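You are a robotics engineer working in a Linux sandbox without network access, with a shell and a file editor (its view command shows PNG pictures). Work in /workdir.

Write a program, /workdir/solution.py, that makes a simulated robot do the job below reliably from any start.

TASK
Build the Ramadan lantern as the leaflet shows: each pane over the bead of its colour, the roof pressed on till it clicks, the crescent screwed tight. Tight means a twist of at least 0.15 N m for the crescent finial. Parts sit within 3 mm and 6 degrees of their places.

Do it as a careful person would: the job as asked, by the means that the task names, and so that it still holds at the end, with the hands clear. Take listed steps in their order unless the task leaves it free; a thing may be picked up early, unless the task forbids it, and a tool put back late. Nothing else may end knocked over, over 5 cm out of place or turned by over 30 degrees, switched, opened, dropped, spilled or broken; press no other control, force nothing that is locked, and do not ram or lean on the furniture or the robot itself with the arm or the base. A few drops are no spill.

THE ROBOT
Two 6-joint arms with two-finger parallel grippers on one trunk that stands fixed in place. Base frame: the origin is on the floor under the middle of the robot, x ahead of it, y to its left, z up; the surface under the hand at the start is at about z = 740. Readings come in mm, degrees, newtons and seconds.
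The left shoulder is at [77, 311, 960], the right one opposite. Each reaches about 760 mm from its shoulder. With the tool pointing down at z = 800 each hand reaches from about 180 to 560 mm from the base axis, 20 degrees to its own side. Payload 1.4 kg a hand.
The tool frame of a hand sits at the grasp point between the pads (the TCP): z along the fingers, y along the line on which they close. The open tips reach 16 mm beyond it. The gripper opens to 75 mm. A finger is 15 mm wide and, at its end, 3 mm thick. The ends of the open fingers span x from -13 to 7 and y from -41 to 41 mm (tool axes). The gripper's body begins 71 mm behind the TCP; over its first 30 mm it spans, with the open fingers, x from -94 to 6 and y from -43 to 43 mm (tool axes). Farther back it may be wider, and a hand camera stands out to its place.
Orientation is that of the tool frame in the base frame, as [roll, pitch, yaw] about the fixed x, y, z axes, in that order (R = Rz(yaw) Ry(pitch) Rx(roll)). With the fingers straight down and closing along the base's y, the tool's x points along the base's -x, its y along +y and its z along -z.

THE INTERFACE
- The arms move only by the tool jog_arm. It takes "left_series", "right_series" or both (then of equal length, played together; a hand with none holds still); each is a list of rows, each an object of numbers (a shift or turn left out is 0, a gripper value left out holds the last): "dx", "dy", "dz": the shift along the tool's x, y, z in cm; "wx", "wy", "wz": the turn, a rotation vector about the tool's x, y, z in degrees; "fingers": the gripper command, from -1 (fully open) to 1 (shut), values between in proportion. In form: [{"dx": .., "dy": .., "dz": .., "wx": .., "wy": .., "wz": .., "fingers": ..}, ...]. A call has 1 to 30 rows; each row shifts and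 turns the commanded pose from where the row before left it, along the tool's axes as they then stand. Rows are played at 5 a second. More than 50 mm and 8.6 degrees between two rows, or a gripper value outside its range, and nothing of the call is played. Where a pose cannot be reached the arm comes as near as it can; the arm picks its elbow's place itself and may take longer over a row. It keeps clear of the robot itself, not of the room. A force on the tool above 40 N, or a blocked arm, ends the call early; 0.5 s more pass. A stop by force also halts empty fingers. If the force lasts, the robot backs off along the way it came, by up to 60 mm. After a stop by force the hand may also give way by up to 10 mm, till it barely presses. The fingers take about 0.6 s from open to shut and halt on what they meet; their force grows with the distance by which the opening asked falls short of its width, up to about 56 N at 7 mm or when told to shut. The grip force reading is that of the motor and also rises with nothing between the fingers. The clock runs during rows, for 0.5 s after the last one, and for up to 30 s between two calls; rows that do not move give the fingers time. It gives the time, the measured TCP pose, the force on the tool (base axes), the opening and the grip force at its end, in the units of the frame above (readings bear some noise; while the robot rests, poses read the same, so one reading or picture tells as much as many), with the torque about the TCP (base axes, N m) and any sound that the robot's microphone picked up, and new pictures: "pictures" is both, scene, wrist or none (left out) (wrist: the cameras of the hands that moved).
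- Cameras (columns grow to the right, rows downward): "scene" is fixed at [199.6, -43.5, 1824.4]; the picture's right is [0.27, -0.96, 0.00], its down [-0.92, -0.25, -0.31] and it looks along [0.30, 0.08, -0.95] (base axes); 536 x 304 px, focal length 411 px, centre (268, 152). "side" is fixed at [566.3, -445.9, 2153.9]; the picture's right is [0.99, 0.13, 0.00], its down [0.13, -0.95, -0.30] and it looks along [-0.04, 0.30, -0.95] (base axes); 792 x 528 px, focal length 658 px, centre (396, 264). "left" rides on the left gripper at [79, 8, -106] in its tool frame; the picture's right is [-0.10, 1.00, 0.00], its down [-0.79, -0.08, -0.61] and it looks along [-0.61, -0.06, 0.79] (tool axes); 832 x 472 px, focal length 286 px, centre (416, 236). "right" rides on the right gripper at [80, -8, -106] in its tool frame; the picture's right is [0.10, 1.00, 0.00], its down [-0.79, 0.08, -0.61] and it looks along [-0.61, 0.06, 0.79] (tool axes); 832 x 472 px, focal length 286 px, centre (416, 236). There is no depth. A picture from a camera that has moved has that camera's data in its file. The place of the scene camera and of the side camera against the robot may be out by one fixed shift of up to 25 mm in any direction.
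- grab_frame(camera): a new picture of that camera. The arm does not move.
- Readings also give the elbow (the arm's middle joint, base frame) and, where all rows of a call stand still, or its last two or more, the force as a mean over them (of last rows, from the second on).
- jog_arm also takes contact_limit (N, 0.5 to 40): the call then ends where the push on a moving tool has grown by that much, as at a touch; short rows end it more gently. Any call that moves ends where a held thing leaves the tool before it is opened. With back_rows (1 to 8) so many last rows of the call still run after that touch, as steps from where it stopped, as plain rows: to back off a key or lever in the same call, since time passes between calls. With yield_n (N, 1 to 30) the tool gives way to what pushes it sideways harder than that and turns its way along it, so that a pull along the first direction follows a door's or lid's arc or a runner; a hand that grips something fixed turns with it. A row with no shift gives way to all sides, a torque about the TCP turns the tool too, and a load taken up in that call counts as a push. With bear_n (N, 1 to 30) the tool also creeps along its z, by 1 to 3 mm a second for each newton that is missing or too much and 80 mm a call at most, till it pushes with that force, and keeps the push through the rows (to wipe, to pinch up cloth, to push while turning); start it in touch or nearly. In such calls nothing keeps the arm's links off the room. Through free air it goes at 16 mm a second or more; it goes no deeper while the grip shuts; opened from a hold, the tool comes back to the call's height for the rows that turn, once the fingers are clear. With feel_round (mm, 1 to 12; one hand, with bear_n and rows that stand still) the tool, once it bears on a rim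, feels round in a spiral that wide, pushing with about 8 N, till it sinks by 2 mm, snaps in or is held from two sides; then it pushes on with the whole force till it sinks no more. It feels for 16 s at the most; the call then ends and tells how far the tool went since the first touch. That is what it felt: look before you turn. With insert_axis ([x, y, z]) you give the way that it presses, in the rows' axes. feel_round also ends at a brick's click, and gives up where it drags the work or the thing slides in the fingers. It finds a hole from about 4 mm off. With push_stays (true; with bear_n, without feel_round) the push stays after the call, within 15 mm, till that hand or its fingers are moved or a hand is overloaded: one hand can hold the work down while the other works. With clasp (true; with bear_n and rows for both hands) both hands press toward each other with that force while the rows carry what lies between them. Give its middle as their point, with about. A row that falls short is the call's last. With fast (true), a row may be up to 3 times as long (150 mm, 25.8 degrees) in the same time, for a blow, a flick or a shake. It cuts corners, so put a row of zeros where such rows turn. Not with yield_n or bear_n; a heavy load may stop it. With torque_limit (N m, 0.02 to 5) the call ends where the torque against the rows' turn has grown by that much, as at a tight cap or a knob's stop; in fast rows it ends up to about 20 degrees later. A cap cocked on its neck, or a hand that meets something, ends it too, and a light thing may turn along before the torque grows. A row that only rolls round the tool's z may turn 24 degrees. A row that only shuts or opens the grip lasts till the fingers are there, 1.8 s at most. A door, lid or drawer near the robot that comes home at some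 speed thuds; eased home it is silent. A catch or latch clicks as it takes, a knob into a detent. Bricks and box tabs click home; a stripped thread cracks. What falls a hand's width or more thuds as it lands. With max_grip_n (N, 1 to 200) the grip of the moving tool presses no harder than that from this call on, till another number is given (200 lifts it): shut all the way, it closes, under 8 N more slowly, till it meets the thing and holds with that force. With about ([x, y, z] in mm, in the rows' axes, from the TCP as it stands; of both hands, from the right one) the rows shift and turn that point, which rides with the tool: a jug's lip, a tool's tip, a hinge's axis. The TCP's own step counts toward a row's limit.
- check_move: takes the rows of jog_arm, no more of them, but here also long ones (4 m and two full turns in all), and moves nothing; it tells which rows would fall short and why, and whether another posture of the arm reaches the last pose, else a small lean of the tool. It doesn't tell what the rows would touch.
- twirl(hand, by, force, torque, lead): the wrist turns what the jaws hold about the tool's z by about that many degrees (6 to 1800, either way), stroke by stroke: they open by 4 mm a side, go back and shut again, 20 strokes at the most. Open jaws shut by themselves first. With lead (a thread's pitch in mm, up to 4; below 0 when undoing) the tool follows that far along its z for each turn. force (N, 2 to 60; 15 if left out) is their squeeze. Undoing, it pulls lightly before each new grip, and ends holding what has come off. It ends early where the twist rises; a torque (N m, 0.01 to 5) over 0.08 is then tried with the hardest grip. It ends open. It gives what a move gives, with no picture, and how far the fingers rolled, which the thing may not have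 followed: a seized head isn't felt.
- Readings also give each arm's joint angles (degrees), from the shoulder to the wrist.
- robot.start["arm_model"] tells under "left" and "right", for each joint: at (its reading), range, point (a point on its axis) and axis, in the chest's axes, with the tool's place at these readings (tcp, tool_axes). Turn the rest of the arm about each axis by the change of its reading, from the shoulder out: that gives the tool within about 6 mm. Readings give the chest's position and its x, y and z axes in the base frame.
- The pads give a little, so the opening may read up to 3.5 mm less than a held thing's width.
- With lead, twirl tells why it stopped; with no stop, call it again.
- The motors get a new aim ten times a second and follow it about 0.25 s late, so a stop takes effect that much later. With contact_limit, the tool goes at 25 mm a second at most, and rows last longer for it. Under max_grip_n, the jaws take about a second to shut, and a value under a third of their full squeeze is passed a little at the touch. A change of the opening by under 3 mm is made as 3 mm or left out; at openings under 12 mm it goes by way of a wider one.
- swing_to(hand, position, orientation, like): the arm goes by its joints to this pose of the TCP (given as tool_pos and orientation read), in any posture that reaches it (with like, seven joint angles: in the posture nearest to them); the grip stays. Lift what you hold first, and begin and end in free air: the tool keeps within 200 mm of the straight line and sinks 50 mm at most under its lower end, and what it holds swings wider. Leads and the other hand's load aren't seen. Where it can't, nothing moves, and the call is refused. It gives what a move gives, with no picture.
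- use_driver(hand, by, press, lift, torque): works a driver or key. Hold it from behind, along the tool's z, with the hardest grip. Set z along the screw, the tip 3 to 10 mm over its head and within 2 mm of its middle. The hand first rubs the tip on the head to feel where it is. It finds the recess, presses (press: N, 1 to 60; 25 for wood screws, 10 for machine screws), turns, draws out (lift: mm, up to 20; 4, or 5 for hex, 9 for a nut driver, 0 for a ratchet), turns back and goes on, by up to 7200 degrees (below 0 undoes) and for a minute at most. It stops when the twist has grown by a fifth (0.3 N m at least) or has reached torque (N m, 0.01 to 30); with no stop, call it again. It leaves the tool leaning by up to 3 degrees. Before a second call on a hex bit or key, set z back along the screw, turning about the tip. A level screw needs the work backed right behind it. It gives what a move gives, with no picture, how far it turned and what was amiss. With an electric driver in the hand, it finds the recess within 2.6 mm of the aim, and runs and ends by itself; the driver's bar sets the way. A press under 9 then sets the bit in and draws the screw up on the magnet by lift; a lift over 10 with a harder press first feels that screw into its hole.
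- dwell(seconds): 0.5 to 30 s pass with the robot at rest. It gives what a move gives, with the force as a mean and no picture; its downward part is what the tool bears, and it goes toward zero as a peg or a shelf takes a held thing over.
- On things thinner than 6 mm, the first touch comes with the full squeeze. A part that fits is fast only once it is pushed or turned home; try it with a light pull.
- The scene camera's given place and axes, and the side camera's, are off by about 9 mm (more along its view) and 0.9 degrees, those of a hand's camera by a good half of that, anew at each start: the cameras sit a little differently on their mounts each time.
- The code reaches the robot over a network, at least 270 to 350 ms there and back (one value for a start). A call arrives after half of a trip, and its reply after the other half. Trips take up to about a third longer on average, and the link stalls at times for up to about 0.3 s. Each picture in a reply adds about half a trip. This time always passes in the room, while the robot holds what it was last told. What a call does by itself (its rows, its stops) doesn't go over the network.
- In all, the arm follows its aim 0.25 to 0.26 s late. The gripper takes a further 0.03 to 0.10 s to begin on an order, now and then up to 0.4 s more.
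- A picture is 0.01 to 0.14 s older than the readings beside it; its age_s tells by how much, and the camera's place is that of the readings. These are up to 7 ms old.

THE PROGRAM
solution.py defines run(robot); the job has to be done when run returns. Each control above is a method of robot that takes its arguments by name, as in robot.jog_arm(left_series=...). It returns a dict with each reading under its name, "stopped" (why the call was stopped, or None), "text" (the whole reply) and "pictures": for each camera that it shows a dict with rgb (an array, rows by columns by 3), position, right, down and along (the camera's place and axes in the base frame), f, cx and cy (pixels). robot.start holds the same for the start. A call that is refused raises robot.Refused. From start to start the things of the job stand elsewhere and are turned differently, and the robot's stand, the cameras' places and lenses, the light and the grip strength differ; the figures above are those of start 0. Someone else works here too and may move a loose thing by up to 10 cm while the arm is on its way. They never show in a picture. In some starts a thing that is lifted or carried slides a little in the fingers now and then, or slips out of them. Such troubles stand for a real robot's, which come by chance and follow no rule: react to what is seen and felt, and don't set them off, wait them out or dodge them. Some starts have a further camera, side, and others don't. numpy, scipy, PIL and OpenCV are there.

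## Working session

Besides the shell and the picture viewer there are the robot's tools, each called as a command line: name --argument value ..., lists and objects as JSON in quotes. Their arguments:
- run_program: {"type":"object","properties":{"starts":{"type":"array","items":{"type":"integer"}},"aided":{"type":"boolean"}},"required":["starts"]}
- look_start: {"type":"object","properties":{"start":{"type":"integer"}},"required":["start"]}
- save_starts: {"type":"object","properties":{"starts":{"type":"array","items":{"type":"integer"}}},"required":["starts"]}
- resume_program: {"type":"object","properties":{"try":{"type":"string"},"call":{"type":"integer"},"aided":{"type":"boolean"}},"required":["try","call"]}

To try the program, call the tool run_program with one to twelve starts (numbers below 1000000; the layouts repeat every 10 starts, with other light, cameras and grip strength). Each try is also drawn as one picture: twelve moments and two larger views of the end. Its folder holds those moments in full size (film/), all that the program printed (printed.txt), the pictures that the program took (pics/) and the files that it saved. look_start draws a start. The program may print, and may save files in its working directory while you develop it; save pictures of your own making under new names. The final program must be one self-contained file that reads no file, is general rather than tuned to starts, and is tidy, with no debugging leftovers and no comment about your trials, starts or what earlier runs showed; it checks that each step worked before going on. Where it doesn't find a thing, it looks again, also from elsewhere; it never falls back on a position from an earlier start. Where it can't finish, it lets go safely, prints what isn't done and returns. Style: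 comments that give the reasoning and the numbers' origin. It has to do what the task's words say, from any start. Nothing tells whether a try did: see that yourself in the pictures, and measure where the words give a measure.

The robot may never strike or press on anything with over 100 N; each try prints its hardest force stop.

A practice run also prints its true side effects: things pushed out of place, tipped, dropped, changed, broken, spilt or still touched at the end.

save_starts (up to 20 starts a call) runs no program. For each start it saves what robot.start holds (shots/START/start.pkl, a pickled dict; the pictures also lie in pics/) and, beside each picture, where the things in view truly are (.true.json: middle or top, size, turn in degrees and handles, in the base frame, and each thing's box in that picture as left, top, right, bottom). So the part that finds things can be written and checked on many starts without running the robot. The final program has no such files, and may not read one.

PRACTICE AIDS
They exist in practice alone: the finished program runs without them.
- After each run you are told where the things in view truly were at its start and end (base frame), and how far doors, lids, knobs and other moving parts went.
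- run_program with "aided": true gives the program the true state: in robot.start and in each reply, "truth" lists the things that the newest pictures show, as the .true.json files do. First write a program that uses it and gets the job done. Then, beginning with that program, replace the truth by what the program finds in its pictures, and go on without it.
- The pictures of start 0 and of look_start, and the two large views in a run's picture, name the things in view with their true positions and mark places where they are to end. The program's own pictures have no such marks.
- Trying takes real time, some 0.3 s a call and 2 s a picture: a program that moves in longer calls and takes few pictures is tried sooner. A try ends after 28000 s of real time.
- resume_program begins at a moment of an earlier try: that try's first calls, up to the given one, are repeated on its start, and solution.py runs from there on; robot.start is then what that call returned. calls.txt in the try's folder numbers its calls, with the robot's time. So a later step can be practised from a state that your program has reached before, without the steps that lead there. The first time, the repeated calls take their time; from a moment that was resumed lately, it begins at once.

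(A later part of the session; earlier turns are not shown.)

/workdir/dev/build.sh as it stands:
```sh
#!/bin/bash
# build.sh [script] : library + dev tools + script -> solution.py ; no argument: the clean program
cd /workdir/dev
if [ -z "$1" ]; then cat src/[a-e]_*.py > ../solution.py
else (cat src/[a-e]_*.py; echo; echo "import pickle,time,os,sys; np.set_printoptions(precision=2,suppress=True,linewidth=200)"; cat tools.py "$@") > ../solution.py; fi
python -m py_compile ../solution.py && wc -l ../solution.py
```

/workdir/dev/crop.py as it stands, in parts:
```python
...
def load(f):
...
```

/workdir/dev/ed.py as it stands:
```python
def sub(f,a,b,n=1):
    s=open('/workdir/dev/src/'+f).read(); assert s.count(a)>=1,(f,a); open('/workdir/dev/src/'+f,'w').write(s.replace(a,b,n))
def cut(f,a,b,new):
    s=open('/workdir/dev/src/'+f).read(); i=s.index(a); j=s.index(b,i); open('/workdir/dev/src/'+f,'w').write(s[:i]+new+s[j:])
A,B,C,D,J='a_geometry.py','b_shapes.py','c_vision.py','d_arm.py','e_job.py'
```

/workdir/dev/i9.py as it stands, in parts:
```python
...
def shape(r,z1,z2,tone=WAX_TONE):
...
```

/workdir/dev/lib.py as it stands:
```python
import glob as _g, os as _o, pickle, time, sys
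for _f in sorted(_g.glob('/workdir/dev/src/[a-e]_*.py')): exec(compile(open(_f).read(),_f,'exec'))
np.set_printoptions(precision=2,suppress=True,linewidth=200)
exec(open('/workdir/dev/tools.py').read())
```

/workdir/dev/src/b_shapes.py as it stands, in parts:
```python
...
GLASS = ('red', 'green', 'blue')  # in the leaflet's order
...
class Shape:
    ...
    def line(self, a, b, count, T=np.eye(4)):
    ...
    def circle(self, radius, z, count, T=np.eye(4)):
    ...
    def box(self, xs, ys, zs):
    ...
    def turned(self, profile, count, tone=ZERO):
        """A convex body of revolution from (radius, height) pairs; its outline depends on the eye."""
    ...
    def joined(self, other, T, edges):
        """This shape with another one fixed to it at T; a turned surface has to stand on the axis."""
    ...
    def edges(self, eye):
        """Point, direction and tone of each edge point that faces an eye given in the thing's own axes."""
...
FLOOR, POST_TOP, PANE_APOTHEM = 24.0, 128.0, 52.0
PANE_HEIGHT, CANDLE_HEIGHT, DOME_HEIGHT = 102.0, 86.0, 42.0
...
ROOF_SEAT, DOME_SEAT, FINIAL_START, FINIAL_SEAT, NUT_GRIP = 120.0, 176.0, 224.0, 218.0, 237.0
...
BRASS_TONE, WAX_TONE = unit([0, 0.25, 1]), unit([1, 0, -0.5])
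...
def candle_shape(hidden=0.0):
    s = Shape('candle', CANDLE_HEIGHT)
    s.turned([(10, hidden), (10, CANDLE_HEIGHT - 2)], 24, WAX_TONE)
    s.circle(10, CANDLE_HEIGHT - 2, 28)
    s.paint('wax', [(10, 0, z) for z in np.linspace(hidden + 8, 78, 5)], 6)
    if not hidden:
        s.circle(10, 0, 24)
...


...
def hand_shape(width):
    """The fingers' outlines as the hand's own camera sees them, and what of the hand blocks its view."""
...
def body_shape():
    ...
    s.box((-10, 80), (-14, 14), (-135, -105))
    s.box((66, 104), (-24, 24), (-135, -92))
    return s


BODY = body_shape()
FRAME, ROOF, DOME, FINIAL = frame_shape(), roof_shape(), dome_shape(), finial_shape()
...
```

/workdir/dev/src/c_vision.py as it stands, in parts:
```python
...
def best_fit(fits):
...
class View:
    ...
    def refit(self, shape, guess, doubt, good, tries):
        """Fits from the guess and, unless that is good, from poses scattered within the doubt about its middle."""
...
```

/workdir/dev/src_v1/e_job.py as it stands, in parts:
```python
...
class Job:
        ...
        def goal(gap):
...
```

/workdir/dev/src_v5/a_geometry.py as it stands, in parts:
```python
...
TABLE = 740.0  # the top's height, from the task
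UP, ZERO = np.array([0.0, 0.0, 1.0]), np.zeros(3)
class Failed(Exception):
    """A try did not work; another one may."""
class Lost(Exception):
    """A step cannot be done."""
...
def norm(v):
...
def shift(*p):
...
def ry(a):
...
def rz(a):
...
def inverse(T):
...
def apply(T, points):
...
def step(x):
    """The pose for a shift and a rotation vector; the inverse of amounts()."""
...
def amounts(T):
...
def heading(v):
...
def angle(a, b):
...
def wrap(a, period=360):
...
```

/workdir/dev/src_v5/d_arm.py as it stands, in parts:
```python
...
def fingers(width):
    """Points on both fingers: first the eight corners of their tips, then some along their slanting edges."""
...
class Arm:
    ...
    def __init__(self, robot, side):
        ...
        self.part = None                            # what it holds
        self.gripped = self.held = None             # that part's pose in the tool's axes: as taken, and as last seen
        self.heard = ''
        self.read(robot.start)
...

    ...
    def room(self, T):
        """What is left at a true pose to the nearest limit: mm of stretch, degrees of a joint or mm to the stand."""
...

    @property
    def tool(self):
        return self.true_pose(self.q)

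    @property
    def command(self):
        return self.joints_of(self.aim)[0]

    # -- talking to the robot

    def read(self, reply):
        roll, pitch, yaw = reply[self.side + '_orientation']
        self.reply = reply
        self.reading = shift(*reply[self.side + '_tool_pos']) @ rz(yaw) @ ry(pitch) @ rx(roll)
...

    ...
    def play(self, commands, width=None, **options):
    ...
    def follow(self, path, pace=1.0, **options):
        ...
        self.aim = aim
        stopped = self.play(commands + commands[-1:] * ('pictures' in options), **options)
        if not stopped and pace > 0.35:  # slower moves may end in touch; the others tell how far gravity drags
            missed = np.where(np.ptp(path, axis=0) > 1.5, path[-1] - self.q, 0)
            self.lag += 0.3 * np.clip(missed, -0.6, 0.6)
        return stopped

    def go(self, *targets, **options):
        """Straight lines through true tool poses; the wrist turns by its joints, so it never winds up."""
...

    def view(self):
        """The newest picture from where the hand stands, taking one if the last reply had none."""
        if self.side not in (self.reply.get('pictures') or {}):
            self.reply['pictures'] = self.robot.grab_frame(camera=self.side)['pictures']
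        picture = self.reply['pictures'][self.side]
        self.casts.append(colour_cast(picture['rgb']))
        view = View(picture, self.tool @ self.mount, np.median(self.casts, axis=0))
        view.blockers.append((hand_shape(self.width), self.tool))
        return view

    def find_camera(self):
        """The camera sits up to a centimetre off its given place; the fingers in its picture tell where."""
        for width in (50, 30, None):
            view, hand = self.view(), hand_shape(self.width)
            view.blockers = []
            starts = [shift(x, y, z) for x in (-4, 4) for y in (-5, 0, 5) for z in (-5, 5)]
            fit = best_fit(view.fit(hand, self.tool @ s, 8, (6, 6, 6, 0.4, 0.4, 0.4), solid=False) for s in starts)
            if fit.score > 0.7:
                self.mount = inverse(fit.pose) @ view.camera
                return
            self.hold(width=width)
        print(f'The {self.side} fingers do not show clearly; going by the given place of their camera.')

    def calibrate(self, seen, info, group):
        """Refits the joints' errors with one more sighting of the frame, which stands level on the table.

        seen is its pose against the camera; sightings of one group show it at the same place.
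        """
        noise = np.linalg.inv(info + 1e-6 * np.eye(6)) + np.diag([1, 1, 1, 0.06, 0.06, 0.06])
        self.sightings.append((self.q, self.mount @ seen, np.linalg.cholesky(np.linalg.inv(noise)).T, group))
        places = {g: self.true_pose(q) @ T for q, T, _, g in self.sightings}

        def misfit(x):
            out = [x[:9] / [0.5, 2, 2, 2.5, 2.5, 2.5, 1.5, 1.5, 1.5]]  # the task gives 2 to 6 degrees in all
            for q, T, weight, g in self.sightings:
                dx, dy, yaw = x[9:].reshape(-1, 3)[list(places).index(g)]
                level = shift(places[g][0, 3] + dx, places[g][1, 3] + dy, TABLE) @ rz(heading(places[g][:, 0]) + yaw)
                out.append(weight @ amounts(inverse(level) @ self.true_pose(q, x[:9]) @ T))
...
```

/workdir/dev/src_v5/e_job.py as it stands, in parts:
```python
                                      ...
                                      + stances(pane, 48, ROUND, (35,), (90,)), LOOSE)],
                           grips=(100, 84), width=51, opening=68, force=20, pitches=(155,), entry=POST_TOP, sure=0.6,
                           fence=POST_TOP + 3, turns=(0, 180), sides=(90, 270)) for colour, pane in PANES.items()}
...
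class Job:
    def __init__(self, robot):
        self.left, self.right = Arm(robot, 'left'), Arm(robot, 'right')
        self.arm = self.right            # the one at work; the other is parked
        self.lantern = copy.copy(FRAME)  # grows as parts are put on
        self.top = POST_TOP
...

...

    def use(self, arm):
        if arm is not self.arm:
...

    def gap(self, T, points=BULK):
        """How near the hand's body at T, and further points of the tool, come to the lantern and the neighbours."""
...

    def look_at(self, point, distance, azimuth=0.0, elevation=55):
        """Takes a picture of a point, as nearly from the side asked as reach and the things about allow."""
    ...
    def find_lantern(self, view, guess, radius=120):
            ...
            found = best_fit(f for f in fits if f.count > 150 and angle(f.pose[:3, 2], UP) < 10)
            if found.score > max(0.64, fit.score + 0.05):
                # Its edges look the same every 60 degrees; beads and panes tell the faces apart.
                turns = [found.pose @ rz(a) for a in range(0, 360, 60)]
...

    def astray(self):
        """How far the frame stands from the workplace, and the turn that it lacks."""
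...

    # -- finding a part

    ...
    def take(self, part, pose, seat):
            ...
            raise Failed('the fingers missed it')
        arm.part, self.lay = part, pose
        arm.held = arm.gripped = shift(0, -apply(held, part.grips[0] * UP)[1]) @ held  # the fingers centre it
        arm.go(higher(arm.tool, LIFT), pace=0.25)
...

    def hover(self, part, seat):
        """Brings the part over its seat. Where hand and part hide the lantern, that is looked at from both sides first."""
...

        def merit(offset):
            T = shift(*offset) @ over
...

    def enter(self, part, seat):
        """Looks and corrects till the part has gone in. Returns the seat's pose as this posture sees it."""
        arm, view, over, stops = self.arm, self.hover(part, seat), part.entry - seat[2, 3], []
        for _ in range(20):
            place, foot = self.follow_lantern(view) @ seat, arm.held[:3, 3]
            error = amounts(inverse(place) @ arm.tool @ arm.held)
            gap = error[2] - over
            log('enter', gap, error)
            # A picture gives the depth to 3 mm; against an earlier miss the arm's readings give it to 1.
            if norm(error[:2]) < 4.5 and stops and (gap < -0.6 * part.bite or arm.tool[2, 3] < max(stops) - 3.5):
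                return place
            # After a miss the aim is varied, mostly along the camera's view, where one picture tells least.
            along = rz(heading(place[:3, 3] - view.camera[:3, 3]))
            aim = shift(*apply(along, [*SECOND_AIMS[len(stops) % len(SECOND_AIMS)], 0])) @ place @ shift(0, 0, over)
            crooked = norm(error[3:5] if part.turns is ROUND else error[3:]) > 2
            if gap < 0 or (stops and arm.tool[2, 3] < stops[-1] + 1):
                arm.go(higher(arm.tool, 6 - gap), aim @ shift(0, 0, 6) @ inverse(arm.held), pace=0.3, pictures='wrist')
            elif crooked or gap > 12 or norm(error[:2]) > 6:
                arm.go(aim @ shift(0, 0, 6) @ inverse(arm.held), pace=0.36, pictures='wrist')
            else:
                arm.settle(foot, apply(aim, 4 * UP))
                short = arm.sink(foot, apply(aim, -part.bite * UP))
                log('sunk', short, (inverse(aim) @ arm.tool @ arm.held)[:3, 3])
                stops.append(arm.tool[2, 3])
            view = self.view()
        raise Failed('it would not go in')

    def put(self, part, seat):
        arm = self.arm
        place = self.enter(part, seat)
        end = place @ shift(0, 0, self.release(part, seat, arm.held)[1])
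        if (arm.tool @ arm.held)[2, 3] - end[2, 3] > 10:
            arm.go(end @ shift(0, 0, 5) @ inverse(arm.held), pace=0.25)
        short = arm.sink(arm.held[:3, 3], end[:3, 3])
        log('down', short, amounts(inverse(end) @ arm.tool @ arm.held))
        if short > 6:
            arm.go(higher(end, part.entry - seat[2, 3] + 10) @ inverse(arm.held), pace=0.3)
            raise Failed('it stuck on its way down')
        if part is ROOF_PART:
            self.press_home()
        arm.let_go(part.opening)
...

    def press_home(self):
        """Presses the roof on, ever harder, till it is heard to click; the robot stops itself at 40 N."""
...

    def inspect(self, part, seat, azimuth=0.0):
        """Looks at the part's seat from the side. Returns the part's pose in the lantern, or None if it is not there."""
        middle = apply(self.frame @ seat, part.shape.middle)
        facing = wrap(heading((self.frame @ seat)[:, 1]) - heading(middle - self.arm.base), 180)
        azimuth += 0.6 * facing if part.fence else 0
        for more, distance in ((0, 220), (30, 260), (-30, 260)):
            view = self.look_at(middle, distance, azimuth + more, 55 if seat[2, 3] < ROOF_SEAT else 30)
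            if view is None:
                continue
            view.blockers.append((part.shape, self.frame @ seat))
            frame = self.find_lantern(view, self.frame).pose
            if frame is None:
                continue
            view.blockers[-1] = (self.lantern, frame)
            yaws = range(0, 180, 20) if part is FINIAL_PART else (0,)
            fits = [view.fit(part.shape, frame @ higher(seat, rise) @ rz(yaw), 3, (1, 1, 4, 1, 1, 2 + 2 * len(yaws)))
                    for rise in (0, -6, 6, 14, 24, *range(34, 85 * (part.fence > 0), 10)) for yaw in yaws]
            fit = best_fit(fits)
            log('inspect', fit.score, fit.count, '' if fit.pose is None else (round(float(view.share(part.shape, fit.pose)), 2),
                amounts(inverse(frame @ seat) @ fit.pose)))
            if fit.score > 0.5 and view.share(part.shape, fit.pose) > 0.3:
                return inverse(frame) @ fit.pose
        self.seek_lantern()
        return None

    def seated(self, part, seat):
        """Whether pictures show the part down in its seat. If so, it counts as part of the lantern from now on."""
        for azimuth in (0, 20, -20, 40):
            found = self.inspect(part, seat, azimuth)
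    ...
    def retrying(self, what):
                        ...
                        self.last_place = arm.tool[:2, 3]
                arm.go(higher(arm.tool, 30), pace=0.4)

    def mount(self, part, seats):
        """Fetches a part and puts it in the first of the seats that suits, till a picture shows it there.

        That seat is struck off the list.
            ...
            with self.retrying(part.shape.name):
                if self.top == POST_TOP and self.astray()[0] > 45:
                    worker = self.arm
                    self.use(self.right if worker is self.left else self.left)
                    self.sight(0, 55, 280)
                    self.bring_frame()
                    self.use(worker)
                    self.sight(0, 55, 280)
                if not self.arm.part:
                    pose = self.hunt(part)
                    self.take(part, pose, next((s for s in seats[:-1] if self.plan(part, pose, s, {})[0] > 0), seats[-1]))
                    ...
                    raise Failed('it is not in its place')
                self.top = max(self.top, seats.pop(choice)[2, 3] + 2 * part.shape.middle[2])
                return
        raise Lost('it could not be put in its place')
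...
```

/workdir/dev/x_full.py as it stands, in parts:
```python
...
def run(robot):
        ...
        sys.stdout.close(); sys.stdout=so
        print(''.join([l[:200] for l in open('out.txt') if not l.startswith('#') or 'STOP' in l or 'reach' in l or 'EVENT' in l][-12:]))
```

```bash
cd /workdir/dev; cat > j1.py <<'E'
from lib import *
import json,glob
st=pickle.load(open('/workdir/shots/0/start.pkl','rb')); job=Job(FakeRobot(st))
print(sorted((round(t['centre'][0]),round(t['centre'][1])) for k in range(10) for t in json.load(open('/workdir/shots/%d/pics/000_scene.true.json'%k))['things'] if 'frame' in t['name']))
def best(arm,part=1):
    pull=(WORKPLACE-job.frame)[:3,3]*part; goal=shift(*pull)@job.frame@rz(job.astray()[1]*part)
    def merit(g):
        T=job.frame@g; m=min(arm.room(T),arm.room(higher(T,45)),arm.room(goal@g),12)
        return m if m<0 else min(m,job.gap(T))
    return max(merit(rz(f)@shift(x,49.5,112)@rz(w)@ry(p)) for f in range(0,360,60) for x in(27,-27) for w in(0,180) for p in range(135,171,5))
for x in (220,300,400,500,560,620,680):
    row=[]
    for y in (-200,-130,-60,0,60,130,200):
        M=[]
        for yaw in (0,20,40):
            job.frame=shift(x,y,TABLE)@rz(yaw); M.append((best(job.left),best(job.right)))
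        M=np.array(M); row.append('%3.0f/%3.0f(%3.0f)'%(*M.min(0),M.max(1).min()))
    print(x,' '.join(row),flush=True)
E
python j1.py
```

```text
[(420, -155), (464, -145), (516, -16), (521, -134), (526, -15), (527, -68), (550, 26), (557, 13), (557, 27), (564, -31)]
220  12/ 12( 12)  12/ 12( 12)  12/ 12( 12)  12/ 12( 12)  12/ 12( 12)  12/ 12( 12)  12/ 12( 12)
300  12/ 12( 12)  12/ 12( 12)  12/ 12( 12)  12/ 12( 12)  12/ 12( 12)  12/ 12( 12)  12/ 12( 12)
400  12/ 12( 12)  12/ 12( 12)  12/ 12( 12)  12/ 12( 12)  12/ 12( 12)  12/ 12( 12)  12/ 12( 12)
500 -14/ 12( 12)  12/ 12( 12)  12/ 12( 12)  12/ 12( 12)  12/ 12( 12)  12/ 12( 12)  12/ -5( 12)
560 -25/ 12( 12) -20/ 12( 12)   2/ 12( 12)  12/ 12( 12)  12/ 12( 12)  12/-13( 12)  12/-46( 12)
620 -70/ 12( 12) -31/ 12( 12) -20/ -3( 12)  -4/ -4( 12)  -3/-27( 12)   8/-46(  8)  12/-70( 12)
680 -115/ -4( -4) -70/ -8( -8) -51/-22(-22) -31/-45(-21) -21/-46(-21) -15/-70(-15)  -4/-115( -4)
```

```bash
cd /workdir/dev; sed -i 's/range(135,171,5)/range(120,171,5)/; s/for x in (220,300,400,500,560,620,680)/for x in (620,650,680)/' j1.py; python j1.py; sed 's/best(job.left),best(job.right)/best(job.left,.4),best(job.right,.4)/' j1.py > j2.py; python j2.py
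```

```text
[(420, -155), (464, -145), (516, -16), (521, -134), (526, -15), (527, -68), (550, 26), (557, 13), (557, 27), (564, -31)]
620 -21/ 12( 12) -20/ 12( 12)   6/ 12( 12)   8/ 12( 12)  12/  9( 12)  12/-12( 12)  12/-45( 12)
650 -38/ 12( 12) -20/  9(  9)  -4/  9( 11)   1/  1( 12)   8/ -4( 12)   8/-37(  9)   8/-46(  8)
680 -60/  8(  8) -26/  8(  8) -20/ -3(  6)  -4/ -4(  9)  -3/-25(  8)   0/-46(  0)   5/-60(  5)
[(420, -155), (464, -145), (516, -16), (521, -134), (526, -15), (527, -68), (550, 26), (557, 13), (557, 27), (564, -31)]
620 -14/ 12( 12)  12/ 12( 12)  12/ 12( 12)  12/ 12( 12)  12/ 12( 12)  12/ 12( 12)  12/-14( 12)
650 -38/ 12( 12)   8/ 12( 12)  12/ 12( 12)  12/ 12( 12)  12/ 12( 12)  12/  8( 12)  12/-38( 12)
680 -60/ 12( 12) -15/ 12( 12)  12/ 12( 12)  12/ 12( 12)  12/ 12( 12)  12/-15( 12)  12/-60( 12)
```

```bash
cd /workdir/dev; cat > p2.py <<'E'
from ed import *
sub(B,'''    s.turned([(10, hidden), (10, CANDLE_HEIGHT - 2)], 24, WAX_TONE)
    s.circle(10, CANDLE_HEIGHT - 2, 28)
''','''    s.turned([(10, hidden), (10, CANDLE_HEIGHT - 2)], 24, WAX_TONE)
    s.circle(10, CANDLE_HEIGHT - 2, 16)
    s.circle(7.6, CANDLE_HEIGHT, 24)
''')
sub(B,'''    s.box((66, 104), (-24, 24), (-135, -92))
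''','''    s.box((66, 104), (-24, 24), (-135, -92))
    s.line([-94, 0, -71], [104, 0, -106], 12)
''')
sub(D,'''        self.gripped = self.held = None             # that part's pose in the tool's axes: as taken, and as last seen
''','''        self.gripped = self.held = None             # that part's pose in the tool's axes: as expected, and as last seen
        self.hold_score = 1.0                       # how well the expected one has fitted
''')
sub(J,'''grips=(100, 84)''','''grips=(96, 84)''')
sub(J,'''        self.arm = self.right            # the one at work; the other is parked
''','''        self.arm = self.right            # the one at work; the other is parked, unless it watches
        self.watch = None                # then this turns what it sees into the terms of the one at work
''')
cut(J,'    def use(self, arm):','    def gap(','''    @property
    def other(self):
        return self.right if self.arm is self.left else self.left

    def use(self, arm):
        """Changes arms. Each sees the lantern up to 2 cm from where the other does, so the new one looks for itself."""
        if arm is not self.arm:
            self.park()
            self.arm = arm
            if self.frame is not None:
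                self.get_bearings()

''')
cut(J,'    def view(self):','    def look_at(','''    def view(self):
        """The newest picture of the work; a part in the fingers is measured in it."""
        arm = self.arm
        if self.watch is None:
            view = arm.view()
        else:
            self.other.reply['pictures'] = None
            view = self.other.view()
            view.camera = self.watch @ view.camera
            view.blockers = [(shape, self.watch @ T) for shape, T in view.blockers] + [(hand_shape(arm.width), arm.tool)]
        if arm.part:
            self.measure_load(view)
            view.blockers.append((arm.part.shape, arm.tool @ arm.held))
        return view

    def measure_load(self, view):
        """Finds the part in the fingers. It may have slid down, or swung about the line of the grip."""
        arm, tool, dice = self.arm, self.arm.tool, np.random.default_rng(0)

        def fit(T):
            return view.fit(arm.part.shape, T, 4, (2, 1.5, 2, 2, 5, 3), pivot=inverse(T) @ tool)

        best = first = fit(tool @ arm.gripped)
        if first.score < min(0.93, arm.hold_score - 0.04):
            scatter = (3, 0, 3, 0, 8, 0) if self.watch is None else (7, 7, 5, 2, 6, 2)
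            fits = [fit(higher(tool @ step(dice.normal(0, 1, 6) * scatter) @ arm.gripped, -slid))
                    for slid in (-5, 0, 6, 12, 18) * 12]
            found = best_fit(f for f in fits if f.count > 0.8 * first.count)
            if found.score > max(0.5, first.score + 0.03):
                arm.gripped = inverse(tool) @ found.pose
                best = fit(found.pose)
            arm.hold_score = max(best.score, 0.6)
        if best.score > 0.5:
            arm.held = inverse(tool) @ best.pose
        log('held', best.score, best.count, best is first, amounts(arm.held @ inverse(arm.gripped)))

''')
sub(J,'''            if found.score > max(0.64, fit.score + 0.05):
''','''            if found.score < 0.64 and len(view.edges(self.lantern, guess)[0]) > 200:
                # The search takes it to stand at the table's height, but a strange posture can be 2 cm out.
                found = view.refit(self.lantern, guess, (25, 25, 25, 3, 3, 4), good=0.72, tries=30)
            if found.score > max(0.64, fit.score + 0.05):
''')
cut(J,'    def astray(self):','    # -- finding a part','''    def get_bearings(self):
        """Looks at the lantern; an arm needs three different views before its errors are known."""
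        for view in ((0, 50, 320), (45 * self.arm.left, 45, 280), (-40 * self.arm.left, 60, 280))[:max(1, 3 - len(self.arm.sightings))]:
            self.sight(*view)

    def astray(self):
        """How far the frame stands from the workplace, and the turn that it lacks."""
        return norm((WORKPLACE - self.frame)[:3, 3]), wrap(heading(WORKPLACE[:, 0]) - heading(self.frame[:, 0]), 60)

    def plan_pull(self, arm):
        """The merit of an arm's best grasp on a post, that grasp, and how far toward the workplace it can pull.

        The fingers close across one face, between its outer lip and the next face's inner one. That is
        the post's narrowest width, 15, so it does not twist in them.
        """
        pull, options = (WORKPLACE - self.frame)[:3, 3], []
        for face, x, way, pitch in itertools.product(range(0, 360, 60), (27, -27), (0, 180), range(125, 171, 5)):
            grasp = rz(face) @ shift(x, 49.5, 112) @ rz(way) @ ry(pitch)
            T = self.frame @ grasp
            taking = min(arm.room(T), arm.room(higher(T, 45)), 12)
            if taking > 0:
                taking = min(taking, self.gap(T))
                cost = 0.1 * angle(pull, T[:3, 3] - apply(self.frame, 112 * UP)) + 0.1 * angle(T[:3, 2], -UP)
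                for share in (1, 0.4):
                    goal = shift(*share * pull) @ self.frame @ rz(share * self.astray()[1])
                    merit = min(taking, arm.room(goal @ grasp))
                    options.append((merit - 30 * (merit < 2) - cost - 12 * (1 - share), grasp, goal))
        return max(options, key=lambda option: option[0], default=(-np.inf, None, None))

    def draw_frame(self):
        """Pulls the frame by a post toward the workplace, with the arm that suits it better."""
        self.use(max((self.arm, self.other), key=lambda arm: self.plan_pull(arm)[0] + 5 * (arm is self.arm)))
        arm = self.arm
        merit, grasp, goal = self.plan_pull(arm)
        log('merit', merit, arm.side)
        if grasp is None:
            raise Lost('the frame stands out of reach')
        self.travel(higher(self.frame @ grasp, 45), width=42, pictures='wrist')
        target = self.follow_lantern(self.view()) @ grasp
        arm.go(higher(target, 35), pace=0.4)
        arm.settle(ZERO, target[:3, 3] + 35 * UP, 2)
        arm.go(target, pace=0.3)
        arm.hold(width=0, max_grip_n=200)
        try:
            if not 11 < arm.width < 19:
                raise Failed('the post was missed')
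            held, end = inverse(arm.tool) @ self.frame, goal @ inverse(self.frame) @ arm.tool
            # Pulled flat, so high up, it would tip; an upward pull takes load off its leading edge.
            arm.go(higher(arm.tool, 12), higher(end, 12), pace=0.34)
            arm.go(end, pace=0.2)
            self.frame = self.level(arm.tool @ held)
        finally:
            self.moved()
            arm.let_go(42)
            arm.go(higher(arm.tool, 45))

    def bring_frame(self):
        for leeway in (1, 1, 1, 1.5, 2):
            if (np.abs(self.astray()) < leeway * np.array([20, 12])).all():
                return
            with self.retrying('bringing the frame near'):
                self.draw_frame()
            self.get_bearings()

    def set_up_frame(self):
        """Finds the frame, brings it in reach and returns the first of the two opposite faces for each colour."""
        self.use(self.right)
        self.seek_lantern()
        self.get_bearings()
        self.bring_frame()
        self.use(self.right)
        for view in ((-60, 45, 280), (50, 65, 260), (10, 35, 300)):
            self.sight(*view)
        self.use(self.left)
        for view in ((20, 70, 230), (60, 45, 280), (-50, 65, 260), (0, 40, 280)):
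            self.sight(*view)
            totals = sorted((self.beads[order, range(3)].sum(), order) for order in itertools.permutations(range(3)))
            if totals[-1][0] > totals[-2][0] + 1.5:
                log('beads', self.beads.round(1).tolist())
                return dict(zip(GLASS, totals[-1][1]))
        raise Failed('the beads could not be told apart')

''')
sub(J,'''        arm.part, self.lay = part, pose
''','''        arm.part, arm.hold_score, self.lay = part, 1.0, pose
''')
cut(J,'    def hover(self','        def merit(offset):','''    def post_watcher(self, part, seat):
        """Sets the other hand where its camera shows the part meet the lantern, from 35 degrees off a pane's face."""
        worker, frame, stand = self.arm, self.frame, self.stand
        self.use(self.other)
        over = higher(self.frame @ seat, part.entry - seat[2, 3] + HOVER)
        self.neighbours = [(part.shape, over), (BODY, over @ inverse(worker.held))]
        facing = heading(over[:, 1]) - heading(over[:3, 3] - self.arm.base)
        view = self.look_at(over[:3, 3], 300, min(wrap(facing + 35, 180), wrap(facing - 35, 180), key=abs), 35)
        seen = self.find_lantern(view, self.frame).pose if view else None
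        self.neighbours = []
        if seen is None or stand != self.stand:
            raise Failed('the lantern is not where it was')
        self.arm, self.frame, self.watch = worker, frame, frame @ inverse(seen)
        worker.hold_score = 1.0

    def end_watch(self):
        if self.watch is not None:
            worker, self.arm, self.watch = self.arm, self.other, None
            try:
                self.park()
            finally:
                self.arm = worker

    def hover(self, part, seat):
        """Brings the part over its seat. Where hand and part hide the lantern, that is looked at from both sides first."""
        arm, rise = self.arm, part.entry - seat[2, 3] + HOVER
        # A pane that was picked up lying is held from the side, and the hand's camera then looks over the lantern.
        _, down, ahead = apply(inverse(arm.mount), arm.held[:3, 3])
        if -down > 0.58 * ahead and part.fence:
            self.post_watcher(part, seat)
        over, stand, tops = higher(self.frame @ seat, rise) @ inverse(arm.held), self.stand, []
        self.travel(over, pictures='wrist')
        view = self.view()
        if len(view.edges(self.lantern, self.frame)[0]) >= 110:
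            return view

''')
cut(J,'    def enter(self','    def press_home','''    def enter(self, part, seat):
        """Looks and corrects till the part has gone in. Returns the seat's pose as this posture sees it."""
        arm, view, over = self.arm, self.hover(part, seat), part.entry - seat[2, 3]
        stops, touching, clear = [], False, 6
        for _ in range(20):
            place, foot = self.follow_lantern(view) @ seat, arm.held[:3, 3]
            error = amounts(inverse(place) @ arm.tool @ arm.held)
            gap = error[2] - over
            log('enter', gap, error)
            # A picture gives the depth to 3 mm; against an earlier miss the arm's readings give it to 1.
            if touching and norm(error[:2]) < 4.5 and (gap < -0.6 * part.bite or arm.tool[2, 3] < max(stops) - 3.5):
                return place
            # After a miss the aim is varied, mostly along the camera's view, where one picture tells least.
            along = rz(heading(place[:3, 3] - view.camera[:3, 3]))
            aim = shift(*apply(along, [*SECOND_AIMS[len(stops) % len(SECOND_AIMS)], 0])) @ place @ shift(0, 0, over)
            crooked = norm(error[3:5] if part.turns is ROUND else error[3:]) > 2
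            if touching or gap < 0:
                clear, touching = max(6, gap + 5), False
                arm.go(higher(arm.tool, clear - gap), aim @ shift(0, 0, clear) @ inverse(arm.held), pace=0.3, pictures='wrist')
            elif crooked or gap > clear + 6 or norm(error[:2]) > 6:
                arm.go(aim @ shift(0, 0, clear) @ inverse(arm.held), pace=0.36, pictures='wrist')
            else:
                arm.settle(foot, apply(aim, (clear - 2) * UP))
                short = arm.sink(foot, apply(aim, -part.bite * UP))
                log('sunk', short, (inverse(aim) @ arm.tool @ arm.held)[:3, 3])
                stops, touching = stops + [arm.tool[2, 3]], True
            view = self.view()
        raise Failed('it would not go in')

    def put(self, part, seat):
        arm = self.arm
        place = self.enter(part, seat)
        end = place @ shift(0, 0, self.release(part, seat, arm.held)[1])
        if (arm.tool @ arm.held)[2, 3] - end[2, 3] > 10:
            arm.go(end @ shift(0, 0, 5) @ inverse(arm.held), pace=0.25)
        short = arm.sink(arm.held[:3, 3], end[:3, 3])
        log('down', short, amounts(inverse(end) @ arm.tool @ arm.held))
        # The roof rests up to 6 high on its catches. A pane that has strayed sideways is beside its grooves.
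        if short > 6 + 2 * (part is ROOF_PART) or norm((end - arm.tool @ arm.held)[:2, 3]) > 6:
            arm.go(higher(end, part.entry - seat[2, 3] + 10) @ inverse(arm.held), pace=0.3)
            raise Failed('it stuck on its way down')
        if part is ROOF_PART:
            self.press_home()
        arm.let_go(part.opening)
        self.top = max(self.top, seat[2, 3] + 2 * part.shape.middle[2])
        # A hand that came from the side leaves that way; the others go straight up.
        back = arm.tool @ shift(0, 0, -45)
        arm.go(back if arm.tool[2, 2] > -0.6 and arm.room(back) > 0 else higher(arm.tool, 30), pace=0.4)
        self.end_watch()

''')
cut(J,'    def inspect(self','    def seated(','''    def inspect(self, part, seat, azimuth=0.0):
        """Looks at the part's seat from the side. Returns the part's pose in the lantern, or None if it is not there."""
        # The roof hides the posts' tops, so the frame's foot has to be in its picture too.
        middle = apply(self.frame, 85 * UP) if part is ROOF_PART else apply(self.frame @ seat, part.shape.middle)
        facing = wrap(heading((self.frame @ seat)[:, 1]) - heading(middle - self.arm.base), 180)
        azimuth += 0.6 * facing if part.fence else 0
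        bare, self.lantern = self.lantern, self.lantern.joined(part.shape, seat, edges=False)
        try:
            for more, distance in ((0, 220), (30, 260), (-30, 260)):
                view = self.look_at(middle, distance + 50 * (part is ROOF_PART), azimuth + more, 55 if seat[2, 3] < ROOF_SEAT else 30)
                frame = self.find_lantern(view, self.frame).pose if view else None
                if frame is None:
                    self.seek_lantern()
                    continue
                view.blockers.append((bare, frame))
                yaws = range(0, 180, 20) if part is FINIAL_PART else (0,)
                fits = [view.fit(part.shape, frame @ higher(seat, rise) @ rz(yaw), 3, (1, 1, 4, 1, 1, 2 + 2 * len(yaws)))
                        for rise in (0, -6, 6, 14, 24, *range(34, 85 * (part.fence > 0), 10)) for yaw in yaws]
                fit = best_fit(fits)
                log('inspect', fit.score, fit.count, '' if fit.pose is None else (round(float(view.share(part.shape, fit.pose)), 2),
                    amounts(inverse(frame @ seat) @ fit.pose)))
                if fit.score > 0.5 and view.share(part.shape, fit.pose) > 0.3:
                    return inverse(frame) @ fit.pose
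            return None
        finally:
            self.lantern = bare

''')
sub(J,'''                arm.go(higher(arm.tool, 30), pace=0.4)

    def mount''','''                arm.go(higher(arm.tool, 30), pace=0.4)
            with contextlib.suppress(Failed):
                self.end_watch()

    def mount''')
sub(J,'''                if self.top == POST_TOP and self.astray()[0] > 45:
                    worker = self.arm
                    self.use(self.right if worker is self.left else self.left)
                    self.sight(0, 55, 280)
                    self.bring_frame()
                    self.use(worker)
                    self.sight(0, 55, 280)
                if not self.arm.part:
''','''                if self.top == POST_TOP and self.astray()[0] > 45:
                    self.bring_frame()
                if self.other.part:
                    self.use(self.other)
                if not self.arm.part:
''')
sub(J,'''        self.use(max((self.arm, self.other), key=lambda arm: self.plan_pull(arm)[0] + 5 * (arm is self.arm)))
''','''        free = [arm for arm in (self.arm, self.other) if not arm.part]
        self.use(max(free, key=lambda arm: self.plan_pull(arm)[0] + 5 * (arm is self.arm)))
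''')
sub(J,'''            raise Lost('the frame stands out of reach')''','''            raise Failed('the frame stands out of reach')''')
sub(J,'''                self.top = max(self.top, seats.pop(choice)[2, 3] + 2 * part.shape.middle[2])
''','''                del seats[choice]
''')
E
python p2.py; sed -i "s/print(''.join(\[l\[:200\]/print(''.join([l[:160]/; s/\]\[-12:\]))/][-6:]))/" x_full.py; ./build.sh x_full.py
python - <<'E'
from lib import *
# the near picture of start 141 that did not fit
R=records('032_start141'); job=Job(FakeRobot(pickle.load(open('/workdir/shots/0/start.pkl','rb'))))
for c in (11,15,19,33,41):
    r=[r for r in R if r['kind']=='fit' and r['call']==c and r['name']=='frame'][0]; job.frame=r['guess']; t=time.time(); job.find_lantern(view_of('032_start141',r),job.frame); print(time.time()-t)
E
```

```text
1937 ../solution.py
#0 lantern 0.41 425 [600.3 137.6 733.3 | yaw 20.6 tilt 0.4]
3.5767982006073
#0 lantern 0.4 414 [598.4 134.0 732.5 | yaw 21.4 tilt 1.0]
3.528461456298828
#0 lantern 0.39 431 [592.2 134.4 739.7 | yaw 20.4 tilt 0.3]
3.2999818325042725
#0 lantern 0.4 397 [588.5 131.2 738.3 | yaw 21.7 tilt 0.8]
3.5549747943878174
#0 lantern 0.43 318 [579.0 113.7 736.8 | yaw 22.4 tilt 0.9]
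3.1615829467773438
```

```bash
cd /workdir/dev; python - <<'E'
from lib import *
R=records('032_start141')
for c in (11,95):
    r=[r for r in R if r['kind']=='fit' and r['call']==c and r['name']=='frame'][0]; v=view_of('032_start141',r); g=r['guess']
    p=[x for x in R if x['kind']=='play' and x['call']==c][-1]; print(p['q'],p['command'],p['errors'])
    k=[x for x in R if x['kind']=='call' and x['call']==c][-1]; print(k['rep']['right_joint angles'],k['rep']['right_ft_force'],k['rep']['right_wrist_torque'])
    dice=np.random.default_rng(1); F=[]
    for _ in range(500):
        T=r['camera']@step(dice.normal(0,1,6)*[15,15,10,6,6,3])@inverse(r['camera'])@g; F.append(v.fit(FRAME,T,8,(20,20,20,5,5,5)))
    F.sort(key=lambda f:-f.score)
    for f in F[:3]: print(c,round(f.score,2),f.count,show(f.pose),show(g),amounts(inverse(r['tag'][3])@g@inverse(f.pose)@r['tag'][3]))
E
```

```text
[ 37.17  66.24  31.08  45.36 -11.48  13.89] [ 37.08  64.42  33.95  42.85 -11.38  14.12] [-0.   -0.2  -0.19 -4.88  1.19 -3.24  0.7  -0.11 -0.2 ]
[37.1, 66.1, 0.0, 31.4, 45.2, 101.5, 13.8] [6.1, 4.5, 1.7] [-0.06, 0.05, 0.0]
11 0.93 266 [570.8 109.8 706.7 | yaw 22.0 tilt 4.6] [591.2 128.2 740.0 | yaw 22.4 tilt 0.0] [-30.55   5.43 -14.83  -1.03  -4.45   0.55]
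11 0.93 266 [570.8 109.8 706.7 | yaw 22.0 tilt 4.6] [591.2 128.2 740.0 | yaw 22.4 tilt 0.0] [-30.56   5.43 -14.85  -1.03  -4.45   0.54]
11 0.93 266 [570.8 109.9 706.6 | yaw 22.0 tilt 4.6] [591.2 128.2 740.0 | yaw 22.4 tilt 0.0] [-30.58   5.45 -14.87  -1.03  -4.46   0.52]
[ 37.38  63.23  35.34  42.11 -11.51  13.81] [ 37.18  64.07  34.64  42.36 -11.43  14.  ] [ 0.   -0.56  0.44 -5.02  1.24 -3.36  0.94 -0.5   0.09]
[37.4, 63.1, 0.0, 35.6, 41.9, 101.5, 13.8] [3.6, 4.0, 1.8] [-0.06, 0.03, 0.02]
95 0.85 303 [582.8 118.6 725.4 | yaw 22.1 tilt 2.1] [590.3 127.7 740.0 | yaw 22.6 tilt 0.0] [-12.76   3.65  -6.26  -0.73  -2.05   0.01]
95 0.85 303 [582.7 118.6 725.4 | yaw 22.1 tilt 2.1] [590.3 127.7 740.0 | yaw 22.6 tilt 0.0] [-12.76   3.66  -6.25  -0.74  -2.06  -0.  ]
95 0.85 303 [582.7 118.6 725.4 | yaw 22.1 tilt 2.1] [590.3 127.7 740.0 | yaw 22.6 tilt 0.0] [-12.76   3.66  -6.26  -0.74  -2.08   0.01]
```

```bash
cd /workdir/dev; python - <<'E'
from lib import *
import glob
O=[]
for d in sorted(glob.glob('/workdir/runs/032_start*')):
    R=records(d.split('/')[-1]); calls={r['call']:r for r in R if r['kind']=='call'}
    for p in R:
        if p['kind']=='play' and 'pictures' in calls[p['call']]['args']:
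            k=calls[p['call']]; rows=k['args'].get('left_series') or k['args'].get('right_series'); prev=calls.get(p['call']-1)
            O.append((d[-3:],p['call'],p['q'][2],abs(p['command']-p['q'])[:3].max(),abs(p['command']-p['q'])[3:].max(),len(rows),k['rep']['time']-prev['rep']['time']-.2*len(rows) if prev else 0))
A=np.array([o[2:] for o in O]); print(len(A),np.percentile(A[:,1],[50,90,99,100]),np.percentile(A[:,2],[50,90,99,100]))
for lo,hi in((0,35),(35,40),(40,50),(50,60),(60,80),(80,200)):
    a=A[(A[:,0]>=lo)&(A[:,0]<hi)]
    if len(a): print(lo,hi,len(a),np.percentile(a[:,1],[50,90,100]),np.percentile(a[:,2],[50,90,100]))
for o in O:
    if max(o[3:5])>1.3: print(o[:2],np.array(o[2:]))
E
```

```text
Traceback (most recent call last):
  File "<stdin>", line 9, in <module>
KeyError: 'time'
```

```bash
cd /workdir/dev; python - <<'E'
from lib import *
import glob
O=[]
for d in sorted(glob.glob('/workdir/runs/032_start*')):
    R=records(d.split('/')[-1]); calls={r['call']:r for r in R if r['kind']=='call'}
    for p in R:
        if p['kind']=='play' and 'pictures' in calls[p['call']]['args']:
            k=calls[p['call']]; rows=k['args'].get('left_series') or k['args'].get('right_series')
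            O.append((d[-3:],p['call'],p['q'][2],abs(p['command']-p['q'])[:3].max(),abs(p['command']-p['q'])[3:].max(),len(rows)))
A=np.array([o[2:] for o in O]); print(len(A),np.percentile(A[:,1],[50,90,99,100]),np.percentile(A[:,2],[50,90,99,100]))
for lo,hi in((0,35),(35,40),(40,50),(50,60),(60,80),(80,200)):
    a=A[(A[:,0]>=lo)&(A[:,0]<hi)]
    if len(a): print(lo,hi,len(a),np.percentile(a[:,1],[50,90,100]),np.percentile(a[:,2],[50,90,100]))
print([(o[:2],np.round(o[2:5],1).tolist()) for o in O if max(o[3:5])>1.4])
E
```

```text
1518 [0.72 1.32 2.2  4.04] [0.46 0.8  1.84 3.74]
0 35 10 [1.91 2.81 2.87] [1.58 2.26 2.51]
35 40 12 [0.88 2.39 4.04] [0.47 1.3  1.99]
40 50 43 [0.9  1.9  2.26] [0.59 1.08 3.74]
50 60 75 [0.96 1.91 3.37] [0.47 1.22 2.28]
60 80 320 [0.82 1.43 2.5 ] [0.47 0.79 3.25]
80 200 1058 [0.69 1.22 1.97] [0.46 0.78 3.41]
[(('134', 219), [51.8, 1.5, 0.8]), (('134', 303), [64.7, 1.5, 0.8]), (('134', 313), [77.4, 1.5, 3.2]), (('140', 186), [64.8, 1.4, 1.0]), (('140', 228), [84.4, 1.5, 0.9]), (('140', 262), [79.1, 1.6, 0.3]), (('140', 290), [84.2, 1.4, 0.8]), (('140', 293), [47.4, 1.9, 1.2]), (('140', 295), [57.0, 2.2, 1.2]), (('140', 302), [87.5, 1.8, 1.1]), (('140', 306), [63.9, 1.6, 1.0]), (('140', 311), [86.0, 1.8, 0.9]), (('140', 317), [59.9, 2.0, 2.3]), (('140', 328), [97.4, 2.0, 0.6]), (('140', 329), [85.7, 1.7, 0.8]), (('140', 333), [64.3, 1.6, 0.6]), (('141', 9), [79.8, 1.9, 0.2]), (('141', 11), [31.1, 2.9, 2.5]), (('141', 15), [31.3, 2.1, 2.2]), (('141', 16), [66.9, 1.9, 0.7]), (('141', 18), [73.2, 1.6, 1.6]), (('141', 19), [32.4, 1.7, 1.3]), (('141', 20), [67.0, 1.5, 0.2]), (('141', 24), [38.1, 1.9, 1.2]), (('141', 33), [31.9, 2.6, 1.8]), (('141', 34), [66.8, 1.5, 0.3]), (('141', 37), [32.4, 2.4, 1.8]), (('141', 41), [32.0, 2.8, 2.2]), (('141', 46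), [68.9, 2.5, 0.8]), (('141', 84), [46.6, 2.1, 1.0]), (('141', 88), [67.1, 2.0, 1.1]), (('141', 296), [96.9, 1.4, 0.6]), (('141', 337), [97.2, 1.6, 0.6]), (('141', 353), [68.1, 1.7, 0.5]), (('141', 398), [79.7, 1.6, 0.6]), (('141', 407), [79.8, 1.7, 0.4]), (('141', 445), [80.8, 1.8, 0.5]), (('141', 462), [59.4, 3.4, 1.6]), (('141', 502), [85.8, 1.5, 1.2]), (('141', 504), [127.0, 0.6, 1.4]), (('141', 521), [127.1, 0.5, 1.6]), (('142', 264), [81.7, 1.4, 0.7]), (('142', 266), [64.4, 1.4, 0.7]), (('142', 277), [83.8, 1.6, 0.5]), (('142', 280), [80.7, 1.5, 0.4]), (('142', 372), [64.6, 1.9, 1.1]), (('142', 373), [86.3, 1.6, 0.6]), (('143', 101), [63.5, 1.4, 0.9]), (('143', 164), [47.7, 2.3, 1.3]), (('143', 165), [54.2, 1.4, 0.6]), (('143', 193), [96.6, 1.5, 0.6]), (('143', 194), [80.1, 1.4, 0.3]), (('143', 221), [96.7, 1.4, 0.6]), (('143', 222), [58.3, 1.5, 0.9]), (('143', 237), [76.5, 1.4, 0.5]), (('143', 308), [43.4, 2.0, 0.9]), (('143', 311), [87.6, 1.6, 0.7]), (('143', 314), [64.7, 2.0, 1.0]), (('143', 330), [87.5, 1.4, 0.7]), (('143', 333), [64.6, 1.8, 1.0]), (('144', 90), [45.1, 1.9, 1.1]), (('144', 124), [81.4, 1.5, 0.8]), (('144', 316), [81.1, 1.7, 2.4]), (('145', 157), [49.5, 1.8, 0.8]), (('145', 209), [63.8, 2.2, 1.5]), (('145', 214), [87.2, 1.5, 1.0]), (('146', 96), [52.4, 1.8, 1.3]), (('146', 197), [71.3, 1.6, 0.4]), (('146', 200), [88.3, 1.4, 0.9]), (('146', 208), [88.8, 1.7, 1.1]), (('146', 212), [89.0, 1.4, 0.7]), (('146', 318), [79.1, 1.6, 0.9]), (('146', 319), [82.9, 1.6, 0.9]), (('146', 371), [82.6, 1.2, 3.4]), (('146', 388), [81.6, 1.3, 3.1]), (('147', 99), [84.0, 1.8, 1.0]), (('147', 156), [84.0, 1.5, 0.5]), (('147', 178), [83.6, 1.6, 0.8]), (('147', 200), [97.2, 1.6, 0.2]), (('147', 201), [57.4, 2.4, 1.3]), (('147', 215), [71.8, 1.8, 0.8]), (('147', 249),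 [73.3, 2.0, 1.1]), (('147', 263), [96.9, 1.4, 0.6]), (('147', 264), [39.2, 2.4, 1.3]), (('147', 266), [53.6, 2.0, 1.3]), (('147', 298), [97.1, 1.8, 0.7]), (('147', 299), [50.6, 3.4, 2.1]), (('147', 300), [48.0, 2.0, 0.9]), (('147', 328), [97.0, 1.4, 0.9]), (('147', 329), [72.6, 1.6, 0.9]), (('147', 330), [70.6, 1.5, 1.0]), (('147', 343), [53.3, 2.8, 1.6]), (('147', 344), [53.5, 2.3, 1.5]), (('147', 361), [86.7, 1.4, 1.1]), (('147', 408), [106.1, 1.5, 0.6]), (('147', 409), [96.6, 1.8, 1.3]), (('147', 410), [85.7, 1.9, 1.3]), (('147', 413), [123.1, 1.6, 0.6]), (('147', 414), [64.3, 1.8, 1.2]), (('147', 415), [86.4, 1.8, 1.1]), (('147', 425), [64.5, 1.4, 2.2]), (('147', 427), [97.0, 1.7, 0.5]), (('147', 428), [85.8, 1.7, 1.1]), (('147', 431), [116.4, 1.9, 0.6]), (('147', 432), [123.4, 1.6, 1.0]), (('147', 433), [65.1, 2.5, 1.6]), (('147', 434), [86.1, 1.6, 1.1]), (('147', 443), [40.4, 1.8, 1.0]), (('148', 186), [35.4, 4.0, 2.0]), (('148', 267), [74.8, 1.7, 0.7]), (('148', 309), [86.3, 1.5, 0.9]), (('148', 310), [73.0, 1.4, 0.5]), (('148', 333), [83.1, 1.8, 0.6]), (('148', 377), [46.7, 0.3, 3.7]), (('148', 382), [128.0, 1.5, 1.6]), (('148', 411), [85.1, 1.2, 2.7]), (('149', 38), [119.1, 0.9, 1.5]), (('149', 114), [56.2, 1.6, 0.9]), (('149', 280), [118.5, 0.8, 1.6]), (('149', 292), [109.7, 1.4, 1.0]), (('150', 4), [40.7, 1.5, 0.8]), (('150', 205), [97.3, 1.7, 0.6]), (('150', 243), [76.2, 1.4, 0.9]), (('150', 257), [83.9, 1.7, 0.8]), (('150', 259), [80.8, 1.4, 0.4]), (('150', 292), [47.6, 1.6, 0.7]), (('150', 294), [56.7, 1.5, 0.7]), (('150', 313), [101.3, 1.7, 0.8]), (('150', 317), [85.6, 1.4, 2.7]), (('150', 325), [65.1, 2.4, 1.0]), (('150', 329), [98.1, 1.6, 0.5]), (('150', 333), [124.4, 1.6, 0.7]), (('150', 334), [65.0, 1.6, 1.3]), (('150', 336), [82.1, 1.3, 2.7])]
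```

```bash
cd /workdir/dev; cat > p3.py <<'E'
from ed import *
sub(D,'''        stopped = self.play(commands + commands[-1:] * ('pictures' in options), **options)
''','''        stopped = self.play(commands + commands[-1:] * ('pictures' in options), **options)
        # A picture is older than its readings, so the arm has to be at rest; nearly stretched, it creeps for a second.
        if 'pictures' in options and (self.q[2] < 45 or abs(self.command - self.q).max() > 1.3):
            before = self.q
            self.play([self.command] * 2, pictures='wrist')
            log('crept', self.q - before)
''')
sub(J,'''            if found.score < 0.64 and len(view.edges(self.lantern, guess)[0]) > 200:
                # The search takes it to stand at the table's height, but a strange posture can be 2 cm out.
                found = view.refit(self.lantern, guess, (25, 25, 25, 3, 3, 4), good=0.72, tries=30)
''','')
E
python p3.py; ./build.sh x_full.py
```

```text
1939 ../solution.py
```

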